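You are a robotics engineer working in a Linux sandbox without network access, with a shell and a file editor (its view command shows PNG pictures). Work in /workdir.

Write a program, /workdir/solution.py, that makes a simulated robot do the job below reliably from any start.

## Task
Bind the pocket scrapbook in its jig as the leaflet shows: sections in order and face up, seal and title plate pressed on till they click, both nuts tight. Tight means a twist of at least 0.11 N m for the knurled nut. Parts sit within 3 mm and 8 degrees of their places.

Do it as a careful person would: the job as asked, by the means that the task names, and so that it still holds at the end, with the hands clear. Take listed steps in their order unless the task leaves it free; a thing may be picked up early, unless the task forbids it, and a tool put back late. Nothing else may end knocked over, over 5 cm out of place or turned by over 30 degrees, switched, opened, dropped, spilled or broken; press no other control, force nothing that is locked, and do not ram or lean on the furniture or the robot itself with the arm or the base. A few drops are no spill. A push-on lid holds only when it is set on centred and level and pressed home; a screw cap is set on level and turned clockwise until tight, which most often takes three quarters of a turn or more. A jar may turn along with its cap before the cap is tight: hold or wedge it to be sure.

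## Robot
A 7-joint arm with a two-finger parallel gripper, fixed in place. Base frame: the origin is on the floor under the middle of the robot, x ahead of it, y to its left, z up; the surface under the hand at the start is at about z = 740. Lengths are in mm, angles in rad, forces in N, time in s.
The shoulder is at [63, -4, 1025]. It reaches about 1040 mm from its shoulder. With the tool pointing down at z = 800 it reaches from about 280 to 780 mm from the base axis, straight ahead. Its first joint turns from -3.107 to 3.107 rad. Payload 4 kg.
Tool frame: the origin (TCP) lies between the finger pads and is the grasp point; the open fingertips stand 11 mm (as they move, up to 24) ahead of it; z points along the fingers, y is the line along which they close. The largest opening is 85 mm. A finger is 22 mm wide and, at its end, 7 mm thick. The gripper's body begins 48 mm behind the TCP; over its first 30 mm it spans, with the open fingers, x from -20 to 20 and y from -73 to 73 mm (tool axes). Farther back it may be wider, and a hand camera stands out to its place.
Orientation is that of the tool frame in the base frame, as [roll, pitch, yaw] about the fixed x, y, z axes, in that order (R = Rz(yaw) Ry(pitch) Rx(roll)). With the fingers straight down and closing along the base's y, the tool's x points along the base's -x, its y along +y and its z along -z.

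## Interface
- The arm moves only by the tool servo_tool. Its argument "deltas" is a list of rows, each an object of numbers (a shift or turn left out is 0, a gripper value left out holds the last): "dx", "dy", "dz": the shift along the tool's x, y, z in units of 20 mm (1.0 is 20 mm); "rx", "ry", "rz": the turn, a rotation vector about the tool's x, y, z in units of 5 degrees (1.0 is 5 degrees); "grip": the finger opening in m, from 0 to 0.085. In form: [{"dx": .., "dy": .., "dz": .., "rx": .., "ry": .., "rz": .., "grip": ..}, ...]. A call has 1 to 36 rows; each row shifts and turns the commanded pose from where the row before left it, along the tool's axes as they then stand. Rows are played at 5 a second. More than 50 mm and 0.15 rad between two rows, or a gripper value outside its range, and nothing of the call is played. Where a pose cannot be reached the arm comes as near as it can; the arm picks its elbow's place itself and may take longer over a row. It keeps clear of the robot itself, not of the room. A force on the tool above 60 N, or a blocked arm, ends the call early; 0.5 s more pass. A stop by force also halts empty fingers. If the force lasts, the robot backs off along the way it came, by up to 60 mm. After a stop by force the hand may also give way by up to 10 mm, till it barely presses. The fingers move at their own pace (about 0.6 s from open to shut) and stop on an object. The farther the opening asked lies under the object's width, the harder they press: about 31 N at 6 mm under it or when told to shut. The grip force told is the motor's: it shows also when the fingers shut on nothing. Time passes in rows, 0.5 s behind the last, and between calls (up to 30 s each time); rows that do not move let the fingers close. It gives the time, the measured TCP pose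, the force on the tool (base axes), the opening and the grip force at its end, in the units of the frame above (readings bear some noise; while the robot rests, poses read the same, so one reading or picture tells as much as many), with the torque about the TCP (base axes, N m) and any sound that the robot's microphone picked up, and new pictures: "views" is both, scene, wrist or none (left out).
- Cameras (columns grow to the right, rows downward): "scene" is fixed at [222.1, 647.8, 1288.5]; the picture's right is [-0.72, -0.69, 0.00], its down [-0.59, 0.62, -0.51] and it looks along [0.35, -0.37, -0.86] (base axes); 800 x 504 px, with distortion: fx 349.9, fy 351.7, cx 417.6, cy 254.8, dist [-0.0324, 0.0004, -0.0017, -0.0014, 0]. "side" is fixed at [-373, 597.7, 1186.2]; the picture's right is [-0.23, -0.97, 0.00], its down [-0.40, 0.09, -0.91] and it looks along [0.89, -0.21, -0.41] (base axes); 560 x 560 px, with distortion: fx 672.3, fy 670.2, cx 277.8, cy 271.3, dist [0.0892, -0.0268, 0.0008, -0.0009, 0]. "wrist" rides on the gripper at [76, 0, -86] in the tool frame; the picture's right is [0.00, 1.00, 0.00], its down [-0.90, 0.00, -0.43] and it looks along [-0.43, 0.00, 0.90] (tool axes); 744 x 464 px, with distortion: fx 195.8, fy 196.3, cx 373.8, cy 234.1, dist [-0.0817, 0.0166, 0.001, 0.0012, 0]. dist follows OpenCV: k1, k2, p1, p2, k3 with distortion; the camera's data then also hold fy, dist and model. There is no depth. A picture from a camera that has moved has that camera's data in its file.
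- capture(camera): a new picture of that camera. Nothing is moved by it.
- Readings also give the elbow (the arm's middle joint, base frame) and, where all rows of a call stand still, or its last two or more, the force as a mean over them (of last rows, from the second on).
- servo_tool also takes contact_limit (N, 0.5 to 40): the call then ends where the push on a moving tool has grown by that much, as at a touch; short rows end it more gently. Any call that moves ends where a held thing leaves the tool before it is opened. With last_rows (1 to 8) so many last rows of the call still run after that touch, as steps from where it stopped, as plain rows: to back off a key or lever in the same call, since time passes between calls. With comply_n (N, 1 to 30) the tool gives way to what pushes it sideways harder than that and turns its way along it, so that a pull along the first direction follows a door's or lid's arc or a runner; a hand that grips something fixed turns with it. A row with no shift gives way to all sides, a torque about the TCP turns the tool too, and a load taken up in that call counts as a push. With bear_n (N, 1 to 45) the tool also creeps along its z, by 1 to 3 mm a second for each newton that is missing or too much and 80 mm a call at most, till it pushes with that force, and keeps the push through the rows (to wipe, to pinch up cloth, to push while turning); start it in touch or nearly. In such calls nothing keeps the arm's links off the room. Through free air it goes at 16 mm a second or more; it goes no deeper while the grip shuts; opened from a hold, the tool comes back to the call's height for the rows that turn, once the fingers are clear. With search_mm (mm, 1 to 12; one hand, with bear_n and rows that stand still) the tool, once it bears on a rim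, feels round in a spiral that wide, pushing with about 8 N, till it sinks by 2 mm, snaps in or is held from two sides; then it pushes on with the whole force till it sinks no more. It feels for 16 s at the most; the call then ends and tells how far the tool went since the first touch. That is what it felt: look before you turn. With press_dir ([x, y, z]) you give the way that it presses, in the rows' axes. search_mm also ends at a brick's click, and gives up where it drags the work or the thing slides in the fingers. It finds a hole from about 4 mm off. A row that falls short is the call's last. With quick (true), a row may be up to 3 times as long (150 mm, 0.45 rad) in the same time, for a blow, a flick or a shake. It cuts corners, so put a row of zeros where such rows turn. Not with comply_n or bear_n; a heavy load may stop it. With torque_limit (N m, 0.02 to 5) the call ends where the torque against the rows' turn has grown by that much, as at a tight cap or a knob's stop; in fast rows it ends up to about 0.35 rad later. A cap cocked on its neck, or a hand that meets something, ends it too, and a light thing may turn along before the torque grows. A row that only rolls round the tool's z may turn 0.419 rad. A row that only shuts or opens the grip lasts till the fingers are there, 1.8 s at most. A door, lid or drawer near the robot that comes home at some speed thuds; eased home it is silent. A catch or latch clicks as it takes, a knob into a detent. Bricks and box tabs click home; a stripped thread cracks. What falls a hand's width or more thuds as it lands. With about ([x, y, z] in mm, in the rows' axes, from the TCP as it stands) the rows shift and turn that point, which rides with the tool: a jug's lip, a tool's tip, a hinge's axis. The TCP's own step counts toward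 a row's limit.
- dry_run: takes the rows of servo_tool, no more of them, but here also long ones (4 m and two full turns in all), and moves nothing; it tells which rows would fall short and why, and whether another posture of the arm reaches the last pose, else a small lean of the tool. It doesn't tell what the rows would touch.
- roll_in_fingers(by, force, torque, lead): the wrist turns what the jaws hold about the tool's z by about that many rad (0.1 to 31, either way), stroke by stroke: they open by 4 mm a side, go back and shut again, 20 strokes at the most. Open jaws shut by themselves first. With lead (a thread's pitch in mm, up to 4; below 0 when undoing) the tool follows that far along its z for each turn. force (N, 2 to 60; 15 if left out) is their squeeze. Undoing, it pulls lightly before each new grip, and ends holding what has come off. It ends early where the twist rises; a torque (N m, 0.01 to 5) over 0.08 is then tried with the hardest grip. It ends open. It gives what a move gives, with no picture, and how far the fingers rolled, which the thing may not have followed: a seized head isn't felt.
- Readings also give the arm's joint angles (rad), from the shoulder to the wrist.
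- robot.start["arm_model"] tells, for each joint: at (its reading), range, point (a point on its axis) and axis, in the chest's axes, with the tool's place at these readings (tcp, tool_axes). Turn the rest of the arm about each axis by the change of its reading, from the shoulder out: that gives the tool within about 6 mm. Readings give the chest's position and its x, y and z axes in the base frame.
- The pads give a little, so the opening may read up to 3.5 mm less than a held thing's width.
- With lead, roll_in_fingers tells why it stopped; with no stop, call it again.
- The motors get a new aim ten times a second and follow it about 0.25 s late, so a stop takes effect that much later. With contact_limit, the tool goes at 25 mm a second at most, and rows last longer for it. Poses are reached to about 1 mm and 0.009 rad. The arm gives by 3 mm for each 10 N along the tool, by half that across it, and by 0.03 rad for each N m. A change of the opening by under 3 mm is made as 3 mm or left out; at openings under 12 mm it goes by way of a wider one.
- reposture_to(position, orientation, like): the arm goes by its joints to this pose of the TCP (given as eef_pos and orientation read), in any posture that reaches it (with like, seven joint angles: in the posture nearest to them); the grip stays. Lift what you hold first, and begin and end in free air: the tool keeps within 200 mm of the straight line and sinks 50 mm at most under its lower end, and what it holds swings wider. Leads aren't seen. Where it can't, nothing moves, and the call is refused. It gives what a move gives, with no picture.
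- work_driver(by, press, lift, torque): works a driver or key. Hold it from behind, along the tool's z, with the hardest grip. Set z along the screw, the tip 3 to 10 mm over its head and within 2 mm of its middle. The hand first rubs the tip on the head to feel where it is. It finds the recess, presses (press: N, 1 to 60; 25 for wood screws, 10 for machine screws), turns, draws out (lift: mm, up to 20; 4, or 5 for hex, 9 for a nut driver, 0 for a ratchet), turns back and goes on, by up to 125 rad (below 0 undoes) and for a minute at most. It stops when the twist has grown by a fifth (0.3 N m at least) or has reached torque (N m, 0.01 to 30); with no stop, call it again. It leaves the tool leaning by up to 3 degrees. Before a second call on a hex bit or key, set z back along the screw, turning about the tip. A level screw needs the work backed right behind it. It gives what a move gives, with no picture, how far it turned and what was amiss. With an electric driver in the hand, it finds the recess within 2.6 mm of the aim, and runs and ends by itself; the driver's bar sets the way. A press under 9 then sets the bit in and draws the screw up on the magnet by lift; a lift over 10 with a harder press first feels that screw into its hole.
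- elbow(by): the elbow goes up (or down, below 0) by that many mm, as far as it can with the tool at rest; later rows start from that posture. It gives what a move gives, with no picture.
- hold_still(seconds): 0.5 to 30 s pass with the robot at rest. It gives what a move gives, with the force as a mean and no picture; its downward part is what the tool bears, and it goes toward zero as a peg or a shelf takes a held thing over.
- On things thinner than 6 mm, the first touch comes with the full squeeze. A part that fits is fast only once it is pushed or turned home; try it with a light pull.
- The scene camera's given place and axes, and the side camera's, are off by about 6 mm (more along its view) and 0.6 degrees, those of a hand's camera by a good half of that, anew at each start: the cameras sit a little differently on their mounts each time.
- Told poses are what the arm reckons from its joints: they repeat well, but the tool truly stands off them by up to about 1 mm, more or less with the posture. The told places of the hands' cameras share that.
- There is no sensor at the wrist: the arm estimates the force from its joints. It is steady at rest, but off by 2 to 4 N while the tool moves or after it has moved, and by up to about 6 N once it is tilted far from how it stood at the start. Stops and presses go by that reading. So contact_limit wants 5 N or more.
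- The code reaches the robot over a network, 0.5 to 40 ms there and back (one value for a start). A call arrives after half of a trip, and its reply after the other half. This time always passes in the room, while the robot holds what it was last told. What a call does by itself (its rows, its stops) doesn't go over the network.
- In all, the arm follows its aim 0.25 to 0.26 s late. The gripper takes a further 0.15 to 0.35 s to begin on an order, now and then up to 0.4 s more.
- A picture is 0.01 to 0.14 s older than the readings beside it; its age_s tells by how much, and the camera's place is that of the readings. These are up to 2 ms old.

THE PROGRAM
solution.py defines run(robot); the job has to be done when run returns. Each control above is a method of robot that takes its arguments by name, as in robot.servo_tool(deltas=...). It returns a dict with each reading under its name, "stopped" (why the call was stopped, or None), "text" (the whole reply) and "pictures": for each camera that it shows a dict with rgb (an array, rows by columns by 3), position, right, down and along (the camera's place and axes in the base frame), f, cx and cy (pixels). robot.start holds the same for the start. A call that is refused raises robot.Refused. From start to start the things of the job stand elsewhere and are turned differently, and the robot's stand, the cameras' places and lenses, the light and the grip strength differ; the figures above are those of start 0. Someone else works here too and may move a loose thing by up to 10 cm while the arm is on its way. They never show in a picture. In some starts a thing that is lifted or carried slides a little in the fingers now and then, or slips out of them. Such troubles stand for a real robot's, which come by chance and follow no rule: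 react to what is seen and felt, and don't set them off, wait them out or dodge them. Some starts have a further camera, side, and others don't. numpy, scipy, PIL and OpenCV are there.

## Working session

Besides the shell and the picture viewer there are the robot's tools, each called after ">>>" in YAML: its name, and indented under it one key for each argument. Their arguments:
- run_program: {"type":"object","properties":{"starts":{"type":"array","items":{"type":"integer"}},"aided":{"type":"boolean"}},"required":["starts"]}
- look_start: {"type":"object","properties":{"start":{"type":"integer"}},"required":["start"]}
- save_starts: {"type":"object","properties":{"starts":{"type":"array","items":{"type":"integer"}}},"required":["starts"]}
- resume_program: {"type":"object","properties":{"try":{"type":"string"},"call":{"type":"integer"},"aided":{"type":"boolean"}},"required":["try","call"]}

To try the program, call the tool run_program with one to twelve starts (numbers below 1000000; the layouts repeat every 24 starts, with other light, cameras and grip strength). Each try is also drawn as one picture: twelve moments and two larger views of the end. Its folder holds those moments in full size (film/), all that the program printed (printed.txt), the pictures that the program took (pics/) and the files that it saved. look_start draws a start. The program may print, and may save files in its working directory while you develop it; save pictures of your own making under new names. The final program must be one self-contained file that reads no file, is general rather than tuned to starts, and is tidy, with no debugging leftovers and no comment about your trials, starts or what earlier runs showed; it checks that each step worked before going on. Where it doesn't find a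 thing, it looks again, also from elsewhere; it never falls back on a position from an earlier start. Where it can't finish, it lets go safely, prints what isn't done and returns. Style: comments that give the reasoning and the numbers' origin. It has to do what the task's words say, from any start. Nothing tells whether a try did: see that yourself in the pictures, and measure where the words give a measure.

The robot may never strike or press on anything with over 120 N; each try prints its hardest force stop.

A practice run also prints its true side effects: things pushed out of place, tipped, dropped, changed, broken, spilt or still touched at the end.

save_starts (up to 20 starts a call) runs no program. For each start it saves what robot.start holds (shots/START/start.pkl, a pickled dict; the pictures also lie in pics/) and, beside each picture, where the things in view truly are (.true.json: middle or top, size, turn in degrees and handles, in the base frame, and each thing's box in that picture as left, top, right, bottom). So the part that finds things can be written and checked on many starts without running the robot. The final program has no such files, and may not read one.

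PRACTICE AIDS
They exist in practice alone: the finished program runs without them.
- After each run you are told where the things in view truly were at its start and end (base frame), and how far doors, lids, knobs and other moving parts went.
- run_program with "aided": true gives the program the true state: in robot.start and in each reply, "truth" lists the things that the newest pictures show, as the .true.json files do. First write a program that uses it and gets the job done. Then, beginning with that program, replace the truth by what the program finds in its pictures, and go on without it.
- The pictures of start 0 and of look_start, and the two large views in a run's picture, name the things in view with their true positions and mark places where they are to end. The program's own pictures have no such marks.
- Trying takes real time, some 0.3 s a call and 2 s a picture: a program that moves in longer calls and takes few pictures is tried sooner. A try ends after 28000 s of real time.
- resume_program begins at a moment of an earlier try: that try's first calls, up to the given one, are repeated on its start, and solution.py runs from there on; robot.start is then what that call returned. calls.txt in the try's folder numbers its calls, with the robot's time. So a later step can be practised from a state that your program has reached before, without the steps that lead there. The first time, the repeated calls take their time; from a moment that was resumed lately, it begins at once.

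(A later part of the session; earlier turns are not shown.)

View /workdir/view/a.png

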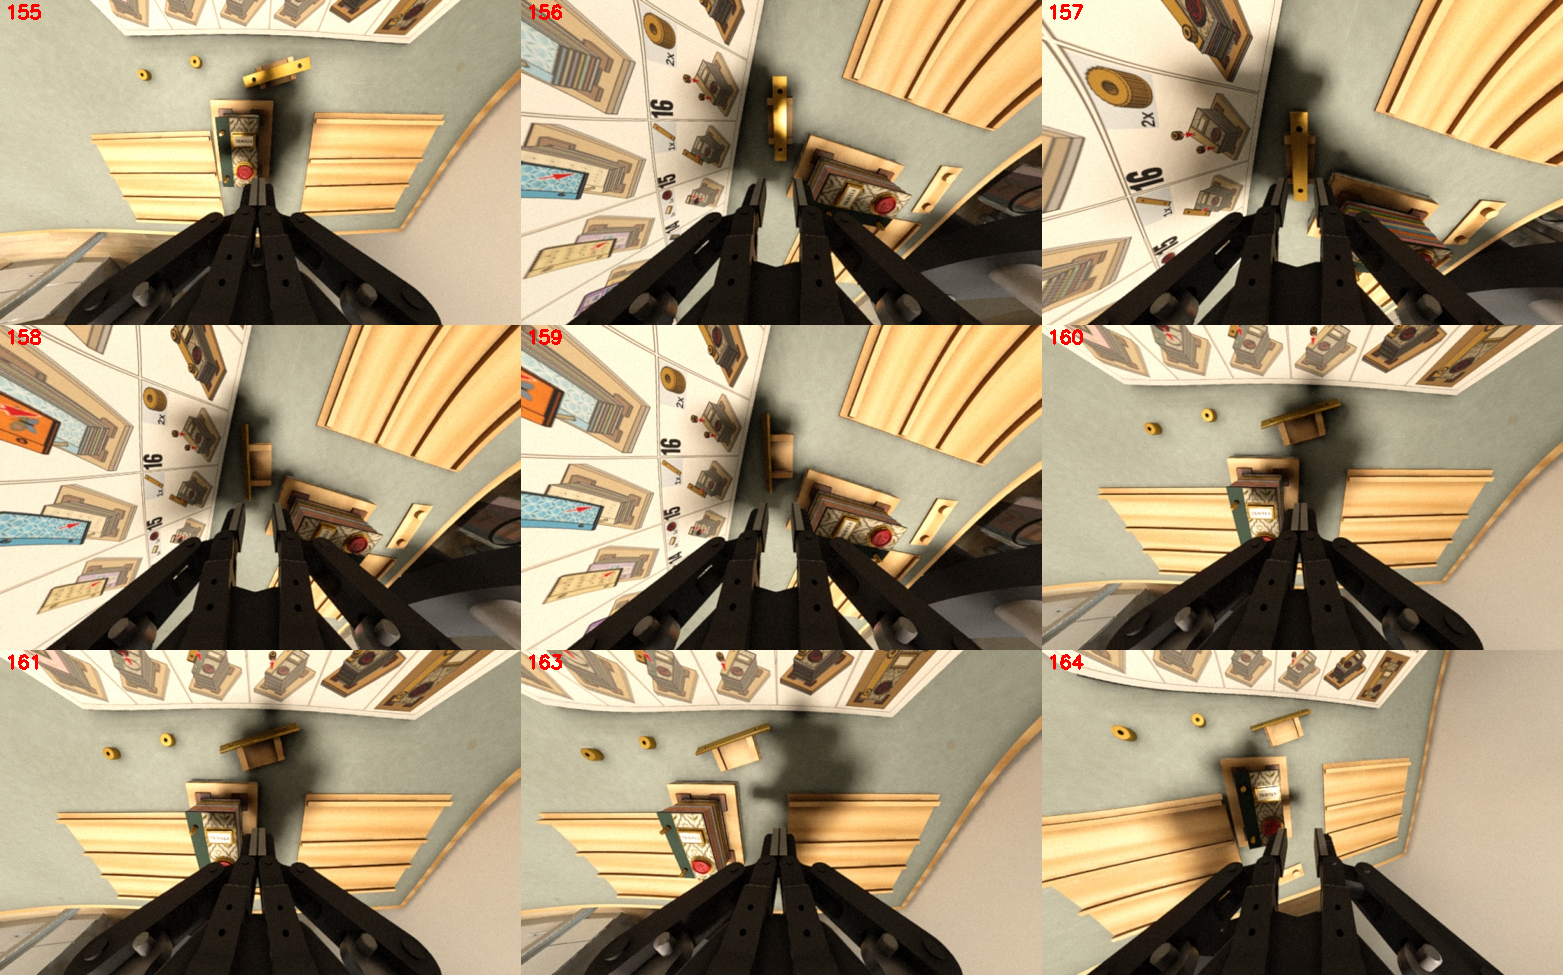

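```bash
cd /workdir/dev; python t61.py ../runs/056_start250 156,157,158,160 2 2.6 240,60,540,330 2>&1 | tail -3; sed -n '/^class Strip/,/^class [A-Z]/p' ../src/30_parts.py; sed -n 466,476p ../runs/056_start250/calls.txt | cut -c1-400
```

```text
class Strip(Part):
    name, place = "brass strip", (POSTS[0, 0], 0.0)
    half, thick, width, slack = (8.0, 51.0), 3.0, 16.0, 4.5
    rests = ((RAILS, 4.0), (RACK_FLOOR, 1.5), (TABLE, 2.0))  # its stand is as high as the rails
    flat = rectangle(half) + holes(0)
    twins = spins = (0.0, math.pi)
    tipping_rolls = ()
    shifts = either_way(12, 24, 40)
    rolls = either_way(4, 8, 12, 20, 30)
    most_level_roll, most_pitch, most_roll = 12.0, 10.0, 4.0  # it is narrow, so both fingers still reach it

    def shape(self, eye):
        return rectangle(self.half).upper_rim(eye) + holes(0)

    def likeness(self, view, pose):
        """A rail looks the same all along. Each hole, dark or pale, stands out from the brass 7 mm before and behind it."""
        face = np.maximum(view.plan(pose, (2, POSTS[0, 1] + 8), 1.0)[0], 0) + 8
        spots = np.abs(np.log(face[7:-7] / np.sqrt(face[:-14] * face[14:]))).max(-1).mean(1)
        pierced = min(spots[:3].mean(), spots[-3:].mean()) - np.median(spots)
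        return ramp(np.percentile(face[..., 2] / face[..., 0], 30), 1.2, 0.6) * ramp(pierced, 0.05, 0.3)


class Emblem(Part):
class StripOnEdge(Part):
    """The strip when it stands on a long edge, most likely leaning on something."""

    name = "brass strip on its edge"
    half, thick, width, slack = (1.5, 51.0), 16.0, 3.0, 6.0
    flat = rectangle((4, 51))  # seen from aside, it covers more than its own width
    twins = spins = (0.0, math.pi)
    least = 0.42
    perches, tipping_rolls, rests = False, (), ()
    tips = 9.0
    shifts, rolls, most_level_roll = Strip.shifts, Strip.rolls, Strip.most_level_roll
    lean = (0.55, 0.0)  # it stays up to 0.19, and may be held 0.21 askew

    def shape(self, eye):
        return rectangle(self.half, sign=1).silhouette(eye, self.thick)

    def tint(self, view):
        """Brass shows dark, and the rails of the racks vanish."""
        share = (view.rgb[..., 2:] + 8) / (view.rgb[..., :1] + 8)
        return view.recoloured(np.repeat(300 * np.clip(share, 0.1, 0.7), 3, -1))

    def fit(self, views, guess, sigma, reaches=(5, 3, 2, 1.5)):
        """Its lean is left free, and then left out: jaws that take it by its top edge set it upright."""
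        fit = super().fit(views, guess, (*sigma[:4], 8 * sigma[4], sigma[5]), reaches)
        fit.pose = Pose.level(fit.pose.p, fit.pose.yaw)
        return fit

    def match(self, views, guess):
        return best(self.fit(views, guess @ Pose((aside, 0, 0), turn((0, roll, 0))), LYING)
                    for aside, roll in itertools.product(either_way(8), either_way(0.5)))

    def likeness(self, view, pose):
        """It is known by the face that is turned to the eye; from above, neither is in sight."""
        way = np.sign(pose.local(view.camera.p)[0])
        face = pose @ Pose((way * self.half[0], 0, -self.thick / 2), turn((0, way * math.pi / 2, 0)))
        return max(STRIP.likeness(view, face), 0.35)


class FaceDown(Part):
466 595.1 s capture
467 596.7 s servo_tool
468 596.7 s capture
469 597.8 s servo_tool
470 599.0 s servo_tool
471 600.6 s servo_tool
472 601.5 s servo_tool
473 602.6 s servo_tool
474 603.7 s servo_tool
475 605.0 s servo_tool
476 606.3 s servo_tool
```

```bash
cd /workdir; cat src/57_grasp.py; sed -n 420,540p src/60_job.py
```

```text
# ---------------------------------------------------------------- choosing a grasp

FINGER_HALF = 11.0
PITCHES = either_way(3, 6, *range(10, 51, 5))
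LEAST_COVER = 1.2  # mm of a part's edge that the pads need


@functools.cache
def hand_points(opening):
    """Points all over the hand, a few mm apart, in the tool frame: gripper, camera housing and wrist."""
    wrist = np.array([48 * heading(k * math.pi / 4) + z * UP for k in range(8) for z in (-110, -310)])
    hulls = hand_hulls(opening) + [box_corners((50, 100), (-25, 25), (-75, -130)), wrist]
    points = np.vstack([(hull[:, None] * share + hull * (1 - share)).reshape(-1, 3)
                        for hull in hulls for share in np.linspace(0, 0.5, 5)])
    return np.vstack([*hulls, points[np.unique(np.round(points / 4), axis=0, return_index=True)[1]]])


@functools.cache
def tip_points(opening):
    across = np.array([0, 4, 7.5]) + opening / 2
    return box_corners(np.linspace(-FINGER_HALF, FINGER_HALF, 7), np.r_[across, -across], (fingertip(opening),))


class Relief:
    """A map of the heights round a point: all that is known to lie there but the part at that point, widened by a cell."""

    CELL, CELLS = 1.5, 170

    def __init__(self, stock, centre):
        steps = np.arange(-self.CELLS, self.CELLS + 1) * self.CELL
        points = box_corners(steps + centre[0], steps + centre[1], (JIG_TOP,))
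        tops = [stock.book.height_at(points)]
        tops += [box_height(pose, half, points) for pose, half in stock.blocks(centre)
                 if level_gap(pose.p, centre) < 260 + max(half)]
        self.heights = cv2.dilate(np.maximum(np.max(tops, 0), TABLE).reshape(len(steps), -1), np.ones((3, 3)))
        self.corner = points[0, :2]

    def at(self, points):
        cells = np.clip(np.round((points[..., :2] - self.corner) / self.CELL).astype(int), 0, 2 * self.CELLS)
        return self.heights[cells[..., 0], cells[..., 1]]

    def depth(self, points):
        """How deep (mm) the deepest of these points lies in something; below 0 if all are clear."""
        return (self.at(points) - points[..., 2]).max()

    def settled(self, part, pose, inset):
        """The pose that a part sinks to: on the plane, lowest at its middle, that clears all under it but its rim."""
        under = pose(part.underside(inset))
        rows = np.c_[np.ones(len(under)), under[:, :2] - under[:, :2].mean(0)]
        z, *slope = linprog((1, 0, 0), -rows, -self.at(under), bounds=(None, None)).x
        lean = unit(np.array([slope[1], -slope[0], 0])) * math.atan(math.hypot(*slope))
        sunk = Pose(at_height(pose.p, z + part.thick), turn(lean) @ turn(UP * pose.yaw))
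        return sunk if sunk.p[2] < pose.p[2] + 2 else pose

    def slide(self, part, pose, way, inset):
        """The poses that a part takes every 5 mm as it is drawn this way, up to where it would bump into something."""
        pose = self.settled(part, pose, inset)
        for _ in range(30):
            under, after = pose(part.underside(inset)), self.settled(part, pose.shifted(5 * way), inset)
            bumps = (self.at(under + 7 * way) > np.maximum(self.at(under), under[:, 2]) + 2).any()
            if bumps or after.p[2] > pose.p[2] + 0.3:
                return
            yield (pose := after)


class Grasp:
    """A way to hold a part. tool is the tool's pose in the part's frame.

    A pitch (about the line on which the jaws close) or a roll leans the hand back toward the robot, for parts
    that an upright hand can't reach, or away from what a part leans on.
    """

    def __init__(self, part, side, pitch, roll, shift, slack):
        pitched = downward(side) @ turn((0, math.radians(pitch), 0))
        R = pitched @ turn((math.radians(roll), 0, 0))
        higher, corner = part.width / 2 * abs(R[2, 1]), FINGER_HALF * abs(pitched[2, 0])
        depth = max(part.thick - part.tips, higher + 4 - part.stands)
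        # Leaning fingers meet the part with their lowest corner, so they go on till that is at its middle.
        tip = np.array([*part.grip_at, -depth]) + shift * heading(side) + FINGER_HALF * at_height(pitched[:, 2], 0)
        self.part, self.side = part, side
        self.width = part.width * math.cos(math.radians(roll))
        self.opening = min(round(self.width + 2 * slack), 85)
        self.tool = Pose(tip - R[:, 2] * fingertip(self.width), R)
        self.way_out = UP - 0.5 * at_height(pitched[:, 2], 0) + math.tan(math.radians(roll)) * pitched[:, 1]
        self.cover = part.stands + depth - higher + 0.75 * corner  # how much of the edge the higher pad has
        self.stroke = part.stands + depth + higher + corner  # from where the lower one clears the part
        self.room = 0.0  # under the fingertips, once they are shut
        self.upright = abs(pitch) <= part.most_pitch and abs(roll) <= part.most_roll and abs(shift) <= part.most_shift
        self.back = self.upright * (64 if part.small else 35)  # mm; this starts the camera more nearly over the part

    def over(self, pose, height=0.0, back=0.0):
        """The tool's pose on its way in to a part at pose."""
        return pose @ self.tool.shifted(height * self.way_out - back * heading(self.side))

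    def way_in(self, pose):
        """Poses down a slope and then straight down, so near together that no corner of the book fits between them."""
        slope = [self.over(pose, 30 + share * (50 if self.part.small else 45), share * self.back)
                 for share in np.linspace(1, 0, 7)]
        return slope + [self.over(pose, height) for height in (18, 10, 4, 0)]

    def keep_clear(self, pose, relief):
        """Takes the part higher up where the fingertips would meet something."""
        tips = self.over(pose)(np.vstack([tip_points(self.opening), tip_points(round(self.width))]))
        room = -relief.depth(tips)
        if self.part.small:  # whatever it lies on is likely to be wider
            room = min(room, pose.local(tips)[:, 2].min() + self.part.thick)
        lift = max(0.5 - room, 0.0)
        self.tool, self.cover, self.room = self.tool.shifted(lift * UP), self.cover - lift, room + lift

    def spin_for(self, seat):
        """The seat, turned as the part allows, that suits the wrist best; None if the hand can't get there."""
        seats = [seat.spun(spin) for spin in self.part.spins]
        seats = [s for s in seats if self.upright and in_reach(self.over(s)) and in_reach(self.over(s, 50))]
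        return min(seats, key=lambda s: abs(stance(self.over(s))[0]), default=None)


def crowding(tools, opening, point, stock, headroom=15.0):
    """How far (mm) the hand stands out of the space known to be free, when it works at this point."""
    points, at = hand_points(opening), stock.layout.local(point)
    hand = np.vstack([stock.layout.local(tool(points)) for tool in tools])
    height = hand[:, 2] + JIG_TOP - TABLE
    beside = np.abs(hand[:, 0]).max() - max(FREE_SIDE, abs(at[0]) + 25)
    behind = (hand[:, 1] - 0.5 * height).max() - max(FREE_BACK, at[1] + 15)
    low = RAILS + headroom - TABLE - height[np.tile(points[:, 2] < -40, len(tools))].min()  # the body over the racks
    return max(beside, 0) + max(behind, 0) + 10 * max(low, 0)


def choose_grasp(part, pose, stock, relief, failed=(), most=150.0):
    """The easiest grasp on a part at pose, best one that can take it straight to the book; None if there is none.

    Costs are in degrees of pitch, up to most. failed holds tool poses and openings that came to nothing.
    """
    rolls = [roll for roll in part.rolls if abs(roll) <= part.most_level_roll + math.degrees(pose.tilt)]
    choices = [(abs(pitch) + 3 * abs(roll) + shift ** 2 / 100 + 3 * (part.slack - slack), side, pitch, roll, shift, slack)
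               for side, pitch, roll, shift, slack
               in itertools.product(part.sides, PITCHES, rolls, part.shifts, (part.slack, 2.5))]
    chosen, least = None, most
    for cost, *choice in sorted(choices):
        if cost >= least:
            break
        grasp = Grasp(part, *choice)
        if not in_reach(grasp.over(pose)):
            continue
        grasp.keep_clear(pose, relief)
        tool = grasp.over(pose)
        if grasp.cover < LEAST_COVER + 0.5 or not in_reach(grasp.over(pose, 25)):
            continue
        cost += abs(stance(tool)[0]) + 15 * max(3.8 - grasp.cover, 0)
        cost += 25 * (grasp.spin_for(stock.book.seat(part)) is None)  # it would have to be set down and taken again
        for other, opening in failed:  # with the hand turned half round, the fingers come to the same places
            apart = level_gap(tool.p, other.p) / 20 + np.linalg.norm(np.cross(tool.R[:, 1:].T, other.R[:, 1:].T))
            cost += ramp(apart + abs(opening - grasp.opening) / 8, 1, 0) * (20 + 5 * tool.R[:, 0] @ other.R[:, 0])
        for back, extra in ((grasp.back, 0), (0, 20)):
            if cost + extra < least:
                grasp.back = back
                way = grasp.way_in(pose)
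                extra += crowding([way[0], way[-1]], grasp.opening, pose.p, stock)
                if cost + extra < least and all(relief.depth(step(hand_points(grasp.opening))) < 0.5 for step in way[::-1]):
                    chosen, least = grasp, cost + extra
                    break
    return chosen
        self.put_down(pose)
        self.stock.last_seen = pose
        self.arm.rise(120)
        self.arm.straighten()

    def drag_ends(self, part, pose, relief):
        """The poses to which the part can slide without pushing anything, first those where it can be taken."""
        stock, ends, others = self.stock, [], []
        here = stock.layout.local(pose.p)[1]
        # As a last resort it may brush along an edge, which guides it.
        for eighth, (inset, cost) in itertools.product(range(8), ((2.5, 0), (max(0.3 * min(part.half), 5), 200))):
            way = heading(pose.yaw + eighth * math.pi / 4)
            if any(alike(pose, start, part.spacing / 2, 0.2) and way @ unit(tried) > 0.9 for start, tried in self.dragged):
                continue
            for end in list(relief.slide(part, pose, way, inset))[4::5]:
                if min(here - 15, -110) < stock.layout.local(end.p)[1] < max(here + 15, 130):  # well on the table
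                    ends.append((cost + level_gap(end.p, pose.p) + 30 * (eighth % 4 > 0) + 400 * end.tilt, end))
        for _, end in sorted(ends, key=lambda pair: pair[0]):
            if choose_grasp(part, end, stock, relief, most=90):
                yield end
            else:
                others.append(end)
        yield from sorted(others, key=lambda end: 400 * end.tilt + level_gap(end.p, SHOULDER) / 4)

    def wipe_for(self, part, pose, end, opening, relief):
        """The tool's pose with the fingertips on the part, from where they can draw it to end; None if there is none."""
        way = at_height(end.p - pose.p, 0)
        # Pressed near its high edge, a leaning part would take along what it leans on.
        spots = [-unit(pose.R[2] * (1, 1, 0))] * (pose.tilt > 0.04) + [np.zeros(3), unit(way) @ pose.R]
        spots += [heading(angle) for angle in 2 * half_turn(45)] * part.small
        yaws = [bearing(pose.p - SHOULDER), *(pose.yaw + 2 * half_turn(45))]  # in a gap, the fingers line up with it
        for yaw, spot, degrees in itertools.product(yaws, spots, range(0, 51, 10)):
            spot, R = 0.6 * spot * (*part.half, 0), downward(yaw) @ turn((0, math.radians(degrees), 0))
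            start = Pose(pose(spot) - R @ (-FINGER_HALF * (degrees > 0), 0, fingertip(opening)), R)
            shifts = [50 * UP, end(spot) - pose(spot), *np.linspace(0, way, round(np.linalg.norm(way) / 12) + 1)]
            tools = [start.shifted(shift) for shift in shifts]
            if all(map(in_reach, tools)) and crowding(tools[:3], opening, pose(spot), self.stock, 5) < 20:
                hand = np.vstack([tool(hand_points(opening)) for tool in tools])
                # A touch from the side is enough to tip the book, so the hand keeps 5 mm off it.
                if (relief.depth(hand) < (1.5 if part.small else 10)
                        and np.all(self.book.height_at(hand, 5) <= np.maximum(hand[:, 2], JIG_TOP + BRACKET_HEIGHT))):
                    return start
        return None

    def drag(self, part, track):
        """Draws a part that no grasp gets at to where one does, by fingertips pressed on its face."""
        arm, stock, pose = self.arm, self.stock, track.pose
        opening, relief = 20 if min(part.half) > 20 else 0, Relief(stock, pose.p)
        on_book = part.small and self.book.height_at(pose.p)  # the light book would slide along
        for end in () if on_book else self.drag_ends(part, pose, relief):
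            if start := self.wipe_for(part, pose, end, opening, relief):
                way = at_height(end.p - pose.p, 0)
                self.dragged.append((pose, way))
                self.travel(start.shifted(50 * UP), grip=opening)
                # Fingers that stop much higher than the part was seen have met something else.
                if arm.feel(start.shifted(-12 * UP), step=4) and self.short_of(start) < (4 if part.small else 10):
                    arm.wipe(way, 9.0)
                arm.rise(30)
                stock.forget(part, track)
                stock.last_seen, self.searched = end, []
                return
        track.strikes += 1
        track.failed.clear()

    # ------------------------------------------------------------ keeping track of the book

    def placing_poses(self, part):
        """Poses over the book with the hand turned as it is when it sets this part."""
        book = self.book.pose
        return [Pose(at_height(book.p, OVER_POSTS + 20), book.R @ downward(side)) for side in part.sides]

    def view_book(self, part):
        """Looks at the book from two sides. With the hand turned as it is for the part, the arm's errors cancel."""
        arm, poses = self.arm, self.placing_poses(part)
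        if any(alike(arm.aim.at_height(pose.p[2]), pose, 45, 0.6) for pose in poses) and arm.opening > 20:
            arm.move(arm.aim.at_height(poses[0].p[2]), step=20)
        else:
            self.travel(min(poses, key=lambda pose: abs(stance(pose)[0])), grip=70)
        first = arm.look()
        aside = min((arm.aim.R[:, 1], -arm.aim.R[:, 1]), key=lambda way: way @ self.book.pose.R @ (1, 1, 0))
        arm.move(arm.aim.shifted(45 * aside - 30 * arm.aim.R[:, 0]))
        self.book_views = [first, arm.look()]
        return self.book_views

    def measure_book(self, part):
        book = self.book
        for _ in range(2):
            if not any(alike(view.tool, pose, 45, 0.6) for view in self.book_views for pose in self.placing_poses(part)):
                self.view_book(part)
            fit = book.fit(self.book_views, book.pose)
            if book.bears_out(fit):
                book.stand_at(fit.pose)
                return
            self.refind_book()

    def past_load(self, view):
        if self.grasp:
            view.blank((self.arm.pose @ self.held)(self.grasp.part.corners()))
        return view

    def refind_book(self):
        """Looks for the book from high up and from two sides. True if someone has moved it."""
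        arm, book = self.arm, self.book
        before, R = book.pose, arm.aim.R if self.grasp else downward(book.pose.yaw + math.pi / 2)
        self.book_views = []
        for height in (OVER_POSTS + 55, OVER_POSTS + 55, OVER_POSTS + 130):
            arm.move(arm.aim.at_height(height))
            expected, views = book.pose, []
            for side in (-50, 50):
                arm.move(Pose(at_height(expected.p + R @ (-85, side, 0), height), R))
                views.append(self.past_load(arm.look()))
            fit = book.search(views)
            if fit.support > 0.5:
                book.stand_at(fit.pose)
                if level_gap(fit.pose.p, expected.p) < 15:
                    return not alike(book.pose, before, 3, 0.04)
        raise Setback("the book is not in sight")

    def book_is_there(self, view):
        """Whether a picture past the held part shows the book where it was. If not, the hand goes to look for it."""
        fit = self.book.fit([self.past_load(view)], self.book.pose)
```

View /workdir/view/a.png

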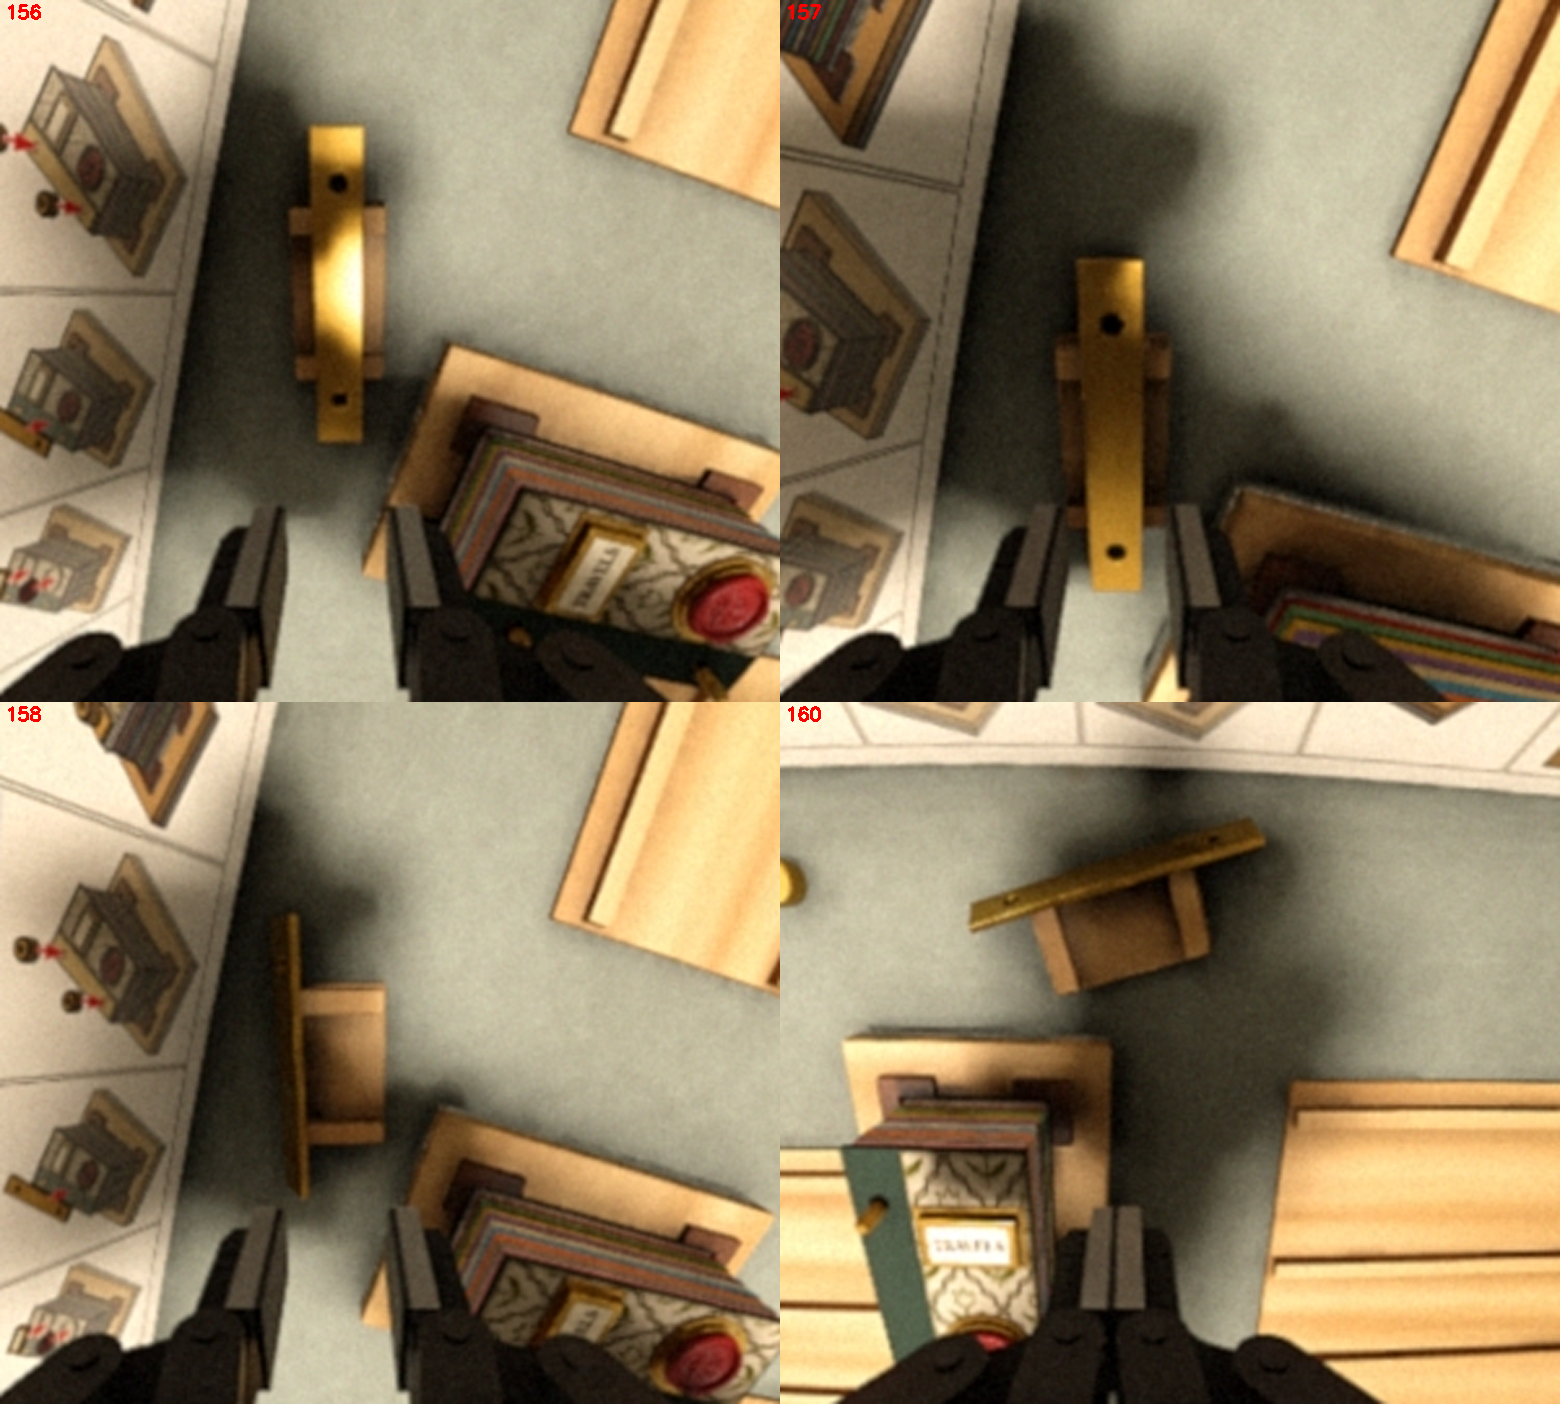

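```bash
cd /workdir; cat src/50_stock.py
```

```text
# ---------------------------------------------------------------- the loose parts on the table

# What is known to be free, in the jig's frame: the table goes on some way beyond the racks at either side, and
# the leaflet leans back from about 170 mm behind the jig.
RACKS_END, FREE_SIDE, FREE_FRONT, FREE_BACK = 330.0, 410.0, -185.0, 170.0
RACK_SLOTS = box_corners((-88, 0, 88), (-70, 70), (0,))  # each row lies on two rails, 39 mm off its middle


def table_colour(view, jig):
    """The bare table's colour, which stands for the light and the camera's colour cast."""
    rgb, seen, _ = view.plan(Pose(at_height(jig.p, TABLE), jig.R), (380, 170), 2.0)
    rgb = cv2.GaussianBlur(rgb, (0, 0), 1)
    rough = cv2.GaussianBlur(np.abs(cv2.Laplacian(rgb.mean(-1), cv2.CV_32F)), (0, 0), 2)
    high, low = rgb.max(-1), rgb.min(-1)
    return np.median(rgb[seen & (high < 235) & (low > 0.68 * high) & (rough < np.percentile(rough[seen], 40))], 0)


def looks(view, pose, table):
    """What tells the boards apart, and how far this picture can be trusted with it (0 to 1).

    Pale paper burns out in full light, so only the shadiest third of the margin and of the page is used.
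    """
    rgb, seen, points = view.plan(pose, (24, 49), 1.0)
    x, y, _ = np.moveaxis(pose.local(points), -1, 0)
    margin, page = seen & (x < -13) & (np.abs(np.abs(y) - 35) > 6), seen & (x > -8)
    if margin.sum() < 150 or page.sum() < 600:
        return np.zeros(len(LOOKS_SPREAD)), 0.0
    colour = np.log((np.clip(rgb, 0, 255) + 8) / (table + 8)).astype(np.float32)

    def blurred(region, mm):
        mask = np.repeat(region[..., None], 3, -1).astype(np.float32)
        return cv2.GaussianBlur(colour * mask, (0, 0), mm) / (cv2.GaussianBlur(mask, (0, 0), mm) + 1e-6)

    def shadiest(region, mm):
        light = blurred(region, mm).mean(-1)
        return region & (light <= np.percentile(light[region], 35))

    shady_margin, shady_page = shadiest(margin, 2), shadiest(page, 10)
    paper = np.median(colour[shady_margin], 0)
    printing = (colour - blurred(page, 4))[shady_page]
    strength = np.sqrt((printing ** 2).mean()) + 0.002
    ink, hues = printing.mean(1) / strength, (printing[:, ::2] - printing[:, 1:2]) / strength
    features = np.r_[paper[::2] - paper[1], paper.mean(), hues.std(0), ink @ hues / len(ink),
                     (ink ** 3).mean() / (ink.std() + 0.01) ** 3, math.log(strength)]
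    white = (rgb[shady_page].min(-1) > 240).mean()
    clipped = np.mean([(rgb[region].max(-1) > 250).mean() for region in (shady_margin, shady_page)])
    near = min(1.0, 200 / np.linalg.norm(view.camera.p - pose.p))
    return features, (1 - white) * (1 - 0.7 * clipped) * near ** 2


# Each board's looks run from the first row, in shade, to the second, in glare. Columns: the paper's red and blue
# against its green, and its lightness; how much the print varies in red and blue; how these go with its darkness;
# how sparse the print is, and how strong. All but the sparseness stem from logarithms of the colours.
LOOKS = np.array([
    [(0.06, 0.03, -0.26, 0.43, 0.18, -0.07, -0.05, -1.02, -2.29),  # road map
     (0.03, 0.10, 0.47, 0.96, 0.30, -0.23, -0.17, -2.08, -3.33)],
    [(1.06, -0.37, -0.68, 0.72, 0.29, -0.62, 0.24, -0.42, -1.33),  # marbled
     (0.44, -0.11, 0.09, 0.73, 0.38, -0.60, 0.30, -0.82, -2.38)],
    [(-0.26, -0.26, -0.61, 0.58, 0.33, -0.15, 0.24, -1.69, -2.67),  # ledger
     (-0.20, -0.11, 0.33, 1.33, 0.14, -0.81, 0.05, -2.02, -3.23)],
    [(0.23, -1.25, -0.38, 0.13, 0.71, -0.10, 0.51, -1.33, -1.73),  # bus ticket
     (-0.03, -0.08, 0.40, 0.35, 0.47, -0.26, 0.42, -1.44, -2.48)],
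    [(0.29, 0.41, -0.78, 0.53, 0.42, 0.10, -0.27, -0.18, -1.76),  # postage
     (0.17, 0.33, 0.34, 0.68, 0.42, 0.51, -0.33, -1.29, -1.90)],
    [(0.12, -0.16, 0.01, 0.08, 0.17, -0.05, 0.13, -3.75, -2.52),  # music
     (0.01, 0.09, 0.38, 0.28, 0.82, -0.22, 0.63, -2.80, -2.00)],
    [(-0.48, 0.27, -0.39, 0.52, 0.25, 0.42, -0.17, -1.10, -2.00),  # blue patterned
     (-0.30, 0.13, 0.40, 1.21, 0.20, 0.85, -0.12, -1.63, -3.08)],
    [(0.56, -0.92, -0.38, 0.59, 1.26, -0.15, 0.36, -3.59, -1.84),  # moth
     (0.08, -0.20, 0.25, 0.32, 0.61, -0.20, 0.21, -3.68, -2.05)],
    [(0.10, -0.06, -1.06, 0.21, 0.26, -0.05, 0.10, -1.58, -2.54),  # dictionary
     (0.05, 0.05, 0.20, 0.11, 0.12, -0.02, 0.01, -2.17, -3.06)],
    [(0.44, 0.11, -0.12, 0.42, 0.46, -0.12, 0.28, -2.86, -2.40),  # shell
     (0.02, 0.11, 0.44, 0.57, 0.53, -0.49, 0.38, -3.09, -2.84)],
    [(-0.23, -0.10, -1.27, 0.12, 0.23, -0.05, 0.20, -0.85, -1.58),  # front cover
     (-0.20, -0.08, -0.78, 0.21, 0.67, -0.19, 0.55, -1.17, -1.42)],
])
LOOKS_SPREAD = np.array((0.04, 0.05, 0.29, 0.06, 0.08, 0.05, 0.06, 0.51, 0.34))


def misfit(features):
    """For each board, how unlike it these looks are. One stray feature counts for little."""
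    offset, span = (features - LOOKS[:, 0]) / LOOKS_SPREAD, (LOOKS[:, 1] - LOOKS[:, 0]) / LOOKS_SPREAD
    glare = np.clip((offset * span).sum(-1) / (span ** 2).sum(-1), -0.15, 1.15)
    return 3 * np.log1p((offset - glare[:, None] * span) ** 2 / 5).sum(-1)


MOST_DOUBT = 25.0  # true sightings stay under 20
CLEAR_LEAD = 12.0  # of a naming over the next best; good pictures give 15 to 60


class Track:
    """A thing seen on the table, and what all its pictures say."""

    def __init__(self, pose):
        self.pose, self.quality = pose, 0.0
        self.strikes = 0  # close looks and grips that didn't bear it out
        self.failed = []  # tool poses and openings with which it wasn't seen or couldn't be taken
        # Until a picture shows its print, it is a poor likeness of every board.
        self.misfits, self.weight = np.full(len(BOARDS), 1.2), 0.1

    def learn(self, features, weight):
        # The best pictures count far more than the many from afar.
        self.misfits, self.weight = self.misfits + weight ** 2 * misfit(features), self.weight + weight ** 2

    def doubt(self, part):
        doubt = 20 * (1 - self.quality) + 5 * self.strikes
        if part in BOARDS:  # what it is more like some other board counts twice
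            doubt += (2 * self.misfits[BOARDS.index(part)] - self.misfits.min()) / self.weight
        return doubt


class Stock:
    """The parts that still lie about. The boards share one list, and are told apart all together."""

    def __init__(self, book, table):
        self.book, self.table = book, table
        self.layout = book.pose  # where the jig stood at first, which tells where the table is free
        self.boards = []
        self.others = {form: [] for part in (BACK, PLATE, SEAL, STRIP, NUT) for form in (part, *part.upset)}
        self.last_seen = None  # the last pose of the part in work, if it is no longer where it was laid out
        self.disturbed = set()  # parts that the jaws have closed on, or that were sought in vain
        self.bare = []  # free points of the table
        self.racks = []
        self.tray = []  # the top of the emblems' tray, once that is seen

    def tracks(self, part):
        return self.others.get(part, self.boards)

    def note(self, view, part, centre, half, rests):
        """Searches a picture for parts of this kind, and returns the tracks of those seen."""
        seen, eye = [], view.camera.p
        aimed_at = [track for track in self.tracks(part) if level_gap(track.pose.p, centre) < 10]
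        fits = part.sightings(view, centre, half, rests, [track.pose for track in aimed_at], bool(self.last_seen))
        for fit in part.distinct([fit for fit in fits if self.possible(part, fit.pose, eye)], eye):
            features, weight = looks(view, fit.pose, self.table) if part in BOARDS else (None, 0.0)

            def same(track):
                contrary = weight and weight * (misfit(features)[track.misfits.argmin()] - misfit(features).min())
                return (level_gap(track.pose.p, fit.pose.p) < part.spacing and track not in seen
                        and (alike(track.pose, fit.pose, 6, 0.1) or contrary < 4))

            track = next(filter(same, self.tracks(part)), None)
            if track is None:
                if self.off_table(view, part, fit.pose):
                    continue
                track = Track(self.last_seen or self.layout)
                self.tracks(part).append(track)
            if track in aimed_at or fit.quality > track.quality:
                track.pose, track.quality = part.nearest(fit.pose, track.pose), max(track.quality, fit.quality)
            if weight:
                track.learn(features, weight * fit.quality)
            seen.append(track)
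        return seen

    def possible(self, part, pose, eye):
        """Only the book is high enough to prop a part up steeply, or far over the racks. A small part lies on it or not."""
        prop = self.book.height_at(pose.p, 2 if part.small else max(part.half))
        if part.small:
            highest = max(prop, RAILS) + part.thick + 8
        else:
            highest = JIG_TOP + POST_HEIGHT + 15 if prop else RAILS + 25
        return (TABLE - 5 < pose.p[2] < highest and pose.tilt < (1.3 if prop else 0.45)
                and not self.book.explains(part, pose, eye))

    def doubts(self, part):
        """The wanted parts of this kind, and a row of doubts for each: about every track, then about having none."""
        wanted = [board for board in BOARDS if board not in self.book.layers] if part in BOARDS else [part]
        rows = [[track.doubt(p) for track in self.tracks(part)] + [MOST_DOUBT] * len(wanted) for p in wanted]
        return wanted, np.array(rows, ndmin=2)

    def named(self, part):
        """The track of each part of this kind that has one."""
        tracks, (wanted, doubts) = self.tracks(part), self.doubts(part)
        return {p: tracks[column] for p, column in zip(wanted, linear_sum_assignment(doubts)[1]) if column < len(tracks)}

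    def unclear(self):
        """The tracks that would get other names, or lose theirs, at little cost."""
        doubts, tracks = self.doubts(BOARDS[0])[1], set()
        rows, columns = linear_sum_assignment(doubts)
        for row, column in zip(rows, columns):
            changed = doubts.copy()
            changed[row, column if column < len(self.boards) else slice(len(self.boards), None)] = 1e3
            others = linear_sum_assignment(changed)[1]
            if changed[rows, others].sum() - doubts[rows, columns].sum() < CLEAR_LEAD or column >= len(self.boards):
                tracks.update(columns[columns != others], others[columns != others])
        return [track for k, track in enumerate(self.boards) if k in tracks]

    def likeliest(self, part):
        """The form in which the part most likely lies, and its track; None if it has none."""
        found = [(form, track) for form in (part, *part.upset) if (track := self.named(form).get(form))]
        return min(found, key=lambda pair: pair[1].doubt(pair[0]) + 5 * (pair[0] is not part), default=None)

    def lying(self):
        """All parts that are known to lie about, with their tracks."""
        loose = [part for part in (BACK, PLATE, SEAL, STRIP) if part not in self.book.layers + self.book.emblems]
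        pairs = [*self.named(BOARDS[0]).items(), *filter(None, map(self.likeliest, loose)),
                 *((form, track) for form in (NUT, *NUT.upset) for track in self.tracks(form))]
        return [(part, track) for part, track in pairs if track.strikes < 2]

    def blocks(self, without):
        """The tops of the racks, the tray and the parts, as poses and half sizes, but for what was seen at one place."""
        floors = [(rack.at_height(RACK_FLOOR), (122, 123)) for rack in self.racks]
        rails = [(rack.at_height(RAILS) @ Pose((0, y, 0)), (120, 4)) for rack in self.racks for y in (-109, -31, 31, 109)]
        parts = [(track.pose, part.half) for part, track in self.lying() if level_gap(track.pose.p, without) > 8]
        return floors + rails + self.tray + parts

    def put(self, part, track, pose):
        track.pose, track.strikes, track.failed = pose, 0, []
        self.tracks(part).append(track)

    def forget(self, part, track):
        self.tracks(part).remove(track)

    def start_over(self, part):
        """Drops the tracks that were given up, so that a new search judges those places afresh."""
        self.disturbed.add(part)
        for form in (part, *part.upset):
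            self.tracks(form)[:] = [track for track in self.tracks(form) if track.strikes < 2]

    def note_tray(self, plate):
        """A title plate that lies as it was laid out tells where the tray is. The seal is on it, the same way up."""
        if not self.last_seen and abs(plate.p[2] - PLATE.thick - RAILS) < 1.5:
            self.others[SEAL] = [Track(plate @ Pose((-64, 0, SEAL.thick - PLATE.thick)))]
            self.tray = [((plate @ Pose((-32, 0, 0))).at_height(TRAY), (50, 23))]

    def note_racks(self):
        """Each of the two racks stands where its slots suit the most boards."""
        points, self.racks = np.array([track.pose.p for track in self.named(BOARDS[0]).values()]), []
        while len(points) >= 3:
            racks = [Pose.level(point, self.layout.yaw + yaw) @ Pose(-slot)
                     for point, slot, yaw in itertools.product(points, RACK_SLOTS, np.arange(-0.9, 0.9, 0.01))]
            gaps = np.array([np.linalg.norm((rack(RACK_SLOTS)[:, None] - points)[..., :2], axis=-1).min(0) for rack in racks])
            chosen = np.minimum(gaps, 8).sum(1).argmin()
            if (gaps[chosen] < 8).sum() < 3:
                return
            self.racks.append(racks[chosen])
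            points = points[gaps[chosen] >= 8]

    def table_top(self, view, centre, half):
        """Points at the table's height round centre, and how far (mm) each lies inside the bare table."""
        plan = Plan(view, at_height(centre, TABLE), half, 2.0)
        hue = np.log(cv2.GaussianBlur(np.maximum(plan.rgb, 0), (0, 0), 1.5) + 8) - np.log(self.table + 8)
        bare = plan.seen & (plan.steepness < 0.05) & (np.ptp(hue, axis=-1) < 0.2)
        room = plan.step * cv2.distanceTransform(np.pad(bare, 1).astype(np.uint8), cv2.DIST_L2, 5)[1:-1, 1:-1]
        # The leaflet, a wall and the floor are as plain as the table, but don't join up with what lies round the racks.
        patches = cv2.connectedComponents((room > 3).astype(np.uint8))[1]
        x, y, _ = np.moveaxis(self.layout.local(plan.points), -1, 0)
        round_racks = (room > 3) & (np.abs(x) < RACKS_END) & (FREE_FRONT + 35 < y) & (y < FREE_BACK)
        return plan.points, room * np.isin(patches, patches[round_racks])

    def note_bare(self, view):
        """Notes points of the table, between the racks' front and back, with room for a board."""
        points, room = (grid[::10, ::10] for grid in self.table_top(view, view.camera.p, 480))
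        self.bare += [point for point in points[room > 64] if np.all(np.abs(self.layout.local(point)[:2]) < (560, 130))]

    def off_table(self, view, part, pose):
        """Whether this is on the leaflet or beyond the table's edge: so far out, a real part has the table round it."""
        if FREE_FRONT < self.layout.local(pose.p)[1] < FREE_BACK:
            return False
        foot = pose.along_sight(view.camera.p, TABLE).p
        points, room = self.table_top(view, foot, 300)
        return (room[np.abs(np.linalg.norm(points - foot, axis=-1) - max(part.half) - 13) < 8] > 0).mean() < 0.25
```

```bash
cd /workdir; cat /tmp/ed.py; cat dev/resume.py; cat /tmp/m.py; ls runs/056_start250 | grep state | tr '\n' ' '; python - <<'E'
import cv2,numpy as np
for n,box in ((161,(318,250,330,290)),(164,(322,150,334,230))):
    im=cv2.imread(f'/workdir/runs/056_start250/v{n:03d}.png') 
    print(n, None if im is None else im.shape)
E
grep -n "disturbed" src/*.py
```

```text
def sub(f,a,b,n=1):
    f='/workdir/src/'+f; s=open(f).read(); assert s.count(a)>=1,(f,a); open(f,'w').write(s.replace(a,b) if n==0 else s.replace(a,b,n))
def cut(f,a,b,new):
    f='/workdir/src/'+f; s=open(f).read(); i=s.index(a); j=s.index(b,i+1) if b else len(s); open(f,'w').write(s[:i]+new+s[j:])


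# ---- dev harness: goes on from a saved state
def _resume(robot,path):
    job=_load('/workdir/runs/'+path,robot); _J[0]=job
    for p in (STRIP,PLATE,SEAL,NUT): job.stock.others.setdefault(p.upset[0],[])
    job.arm.read(robot.hold_still(seconds=0.5)); job.arm.aim=job.arm.pose
    return job
def _lost(job,part,at):
    job.stock.tracks(part).clear() if part is not NUT else None
    job.stock.disturbed.add(part); job.stock.last_seen=job.stock.layout@Pose.level(at[:3],at[3])
def _steps(job,*steps):
    for s in steps:
        t=job.attempt(*s); log('RESULT',t); print(t)
    job.withdraw()
def run(robot):
    try: _main(robot)
    except TooLong: log('TOO LONG'); print('too long')
    except Exception: log(traceback.format_exc()); print('EXCEPTION')
def _main(robot):
    job=_resume(robot,'053_start230/state581.pkl')
    _steps(job,(job.screw_on_nut,))
state0.pkl state111.pkl state141.pkl state17.pkl state170.pkl state193.pkl state220.pkl state243.pkl state266.pkl state288.pkl state313.pkl state344.pkl state368.pkl state397.pkl state425.pkl state457.pkl state69.pkl 161 None
164 None
src/50_stock.py:124:        self.disturbed = set()  # parts that the jaws have closed on, or that were sought in vain
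src/50_stock.py:219:        self.disturbed.add(part)
src/60_job.py:170:                for form in (part, *part.upset) if part in stock.disturbed else (part,):
src/60_job.py:245:        if part in (PLATE, SEAL) and part not in self.stock.disturbed:
src/60_job.py:279:        if part is PLATE and part not in stock.disturbed:
src/60_job.py:281:        stock.disturbed.add(part)
src/60_job.py:791:        stock.disturbed.discard(NUT)[ WARN:0@0.014] global loadsave.cpp:275 findDecoder imread_('/workdir/runs/056_start250/v161.png'): can't open/read file: check file path/integrity
[ WARN:0@0.014] global loadsave.cpp:275 findDecoder imread_('/workdir/runs/056_start250/v164.png'): can't open/read file: check file path/integrity
```

```bash
cd /workdir; cat dev/t129.py | head -60; sed -n '/def explains/,/^    def [a-z]*_*[a-z]*(self/p' src/40_book.py | head -30; grep -n "def sightings" -A48 src/30_parts.py
```

```text
from st import *
def load(run,call=None):
    job=state(run,call)
    for p in (STRIP,PLATE,SEAL,NUT): job.stock.others.setdefault(p.upset[0],[])
    return job
def scan(run,call,part,ns,half=270,rests=(TABLE,RAILS),forms=None):
    job=load(run,call); job.stock.last_seen=job.stock.layout
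    for n in ns:
        v=lv(pick(run,n),None)
        for form in forms or (part,*part.upset):
            job.stock.others[form]=[]; t=time.time()
            r=job.stock.note(v,form,v.camera.p,half,rests)
            if r: print(n,form.name,[(PP(t.pose,job.stock.layout),round(float(t.quality),2)) for t in r],f'{time.time()-t:.1f}s',flush=True)
if __name__=='__main__':
    scan('035_start223',441,STRIP,[155,156,157,158,159,160,173,174,175,176,177,178,179,180],forms=STRIP.upset)
    scan('034_start213',488,PLATE,[165,166,167,170,172,173,174,175,176,177,178])
    def explains(self, part, pose, eye):
        """Whether what looks like a loose part at this pose, seen from eye, is rather the jig or the book."""
        under = pose(part.underside())
        if (self.height_at(under, -4) - under[:, 2]).max() > 6:
            return True
        if pose.p[2] < min(self.height_at(pose.p, -3), JIG_TOP + self.top) - 2:
            return True
        top = JIG_TOP + self.top
        if part in (NUT, *NUT.upset):
            sight = [self.pose.local(pose.along_sight(eye, z).p) for z in np.linspace(top, JIG_TOP + POST_HEIGHT, 4)]
            return any(level_gap(point, post) < 9 for point in sight for post in POSTS)
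        return part in BOARDS and level_gap(pose.along_sight(eye, top).p, self.pose.p) < 8 and pose.p[2] < top + 2.5
147:    def sightings(self, view, centre, half, rests, known, fallen):
148-        """Fits of this part in a square of the picture. rests are heights it may lie on, known are earlier poses."""
149-        fits = [familiar(self.fit([view], pose, FLAT if self.small else LYING)) for pose in known]
150-        for rest in rests:
151-            plan = Plan(self.tint(view), at_height(centre, rest + self.thick), half, self.step)
152-            guesses = plan.matches(self.flat, self.yaws, 0.3, self.spacing)
153-            fits += [self.match([view], guess) for guess in guesses]
154-        if fallen and not self.small:
155-            doubtful = [fit for fit in self.distinct(fits, view.camera.p) if fit.quality < 0.75]
156-            nearest = sorted(doubtful, key=lambda fit: level_gap(fit.pose.p, centre) / 300 - fit.quality)
157-            fits += [self.aslant([view], fit.pose) for fit in nearest[:4]]
158-        return [fit for fit in fits if fit.quality > self.least + 0.25 * fit.pose.tilt]  # a free tilt fits more things
159-
160-    def nearest(self, pose, other):
161-        """Of the poses that look the same as pose, the one turned most like other."""
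162-        return min((pose.spun(turned) for turned in self.twins), key=lambda p: abs(wrap(p.yaw - other.yaw)))
163-
164-    def centred(self, view, pose):
165-        return pose
166-
167-    def resting(self, pose):
168-        """The height of its top, if it lies about flat on one of its usual rests."""
169-        flat = pose.tilt < np.interp(sum(self.half), (40, 80), (0.1, 0.04))  # the smaller, the less sure its tilt
170-        tops = [rest + self.thick for rest, within in self.rests if flat and abs(pose.p[2] - self.thick - rest) < within]
171-        return tops[0] if tops else None
172-
173-    def locate(self, views, guess):
174-        """The full pose from two pictures, the first from about straight above."""
175-        tilts = [0.12 if reach > 20 else 0.03 for reach in self.half[::-1]]  # a short side shows no tilt
176-        sigma, eye = (4, 4, 4, *tilts, 0.1), views[0].camera.p
177-        if self.small:
178-            above = self.centred(views[0], self.fit(views[:1], guess, FLAT).pose)
179-            heights = np.arange(max(above.p[2] - 14, TABLE + self.thick), above.p[2] + 15)
180-            z = max(heights, key=lambda z: self.fit(views[1:], above.along_sight(eye, z), UNMOVED, (1.5,)).quality)
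181-            fit = self.fit(views, above.along_sight(eye, z), sigma, (2, 1.5))
182-            z = self.resting(fit.pose) or max(fit.pose.p[2], TABLE + self.thick)
183-            fit.pose = Pose.level(above.along_sight(eye, z).p, fit.pose.yaw)
184-            return familiar(fit)
185-        guesses = [guess.along_sight(eye, guess.p[2] + rise) for rise in (-3, 0, 3)]
186-        fits = [self.fit(views, guess, sigma, (7, 5, 3, 2, 1.5))] + [self.fit(views, g, sigma, NEARBY) for g in guesses]
187-        fit = best(map(familiar, fits))
188-        if fit.quality < 0.6:
189-            fit = best([fit, self.aslant(views, guess)])
190-        if self.resting(fit.pose):
191-            flat = fit.pose.along_sight(eye, self.resting(fit.pose))
192-            fit = self.fit(views, Pose.level(flat.p, flat.yaw), FLAT, NEARBY)
193-        return familiar(fit)
194-
195-    def firmest(self, views, pose, shifts, sigma):
```

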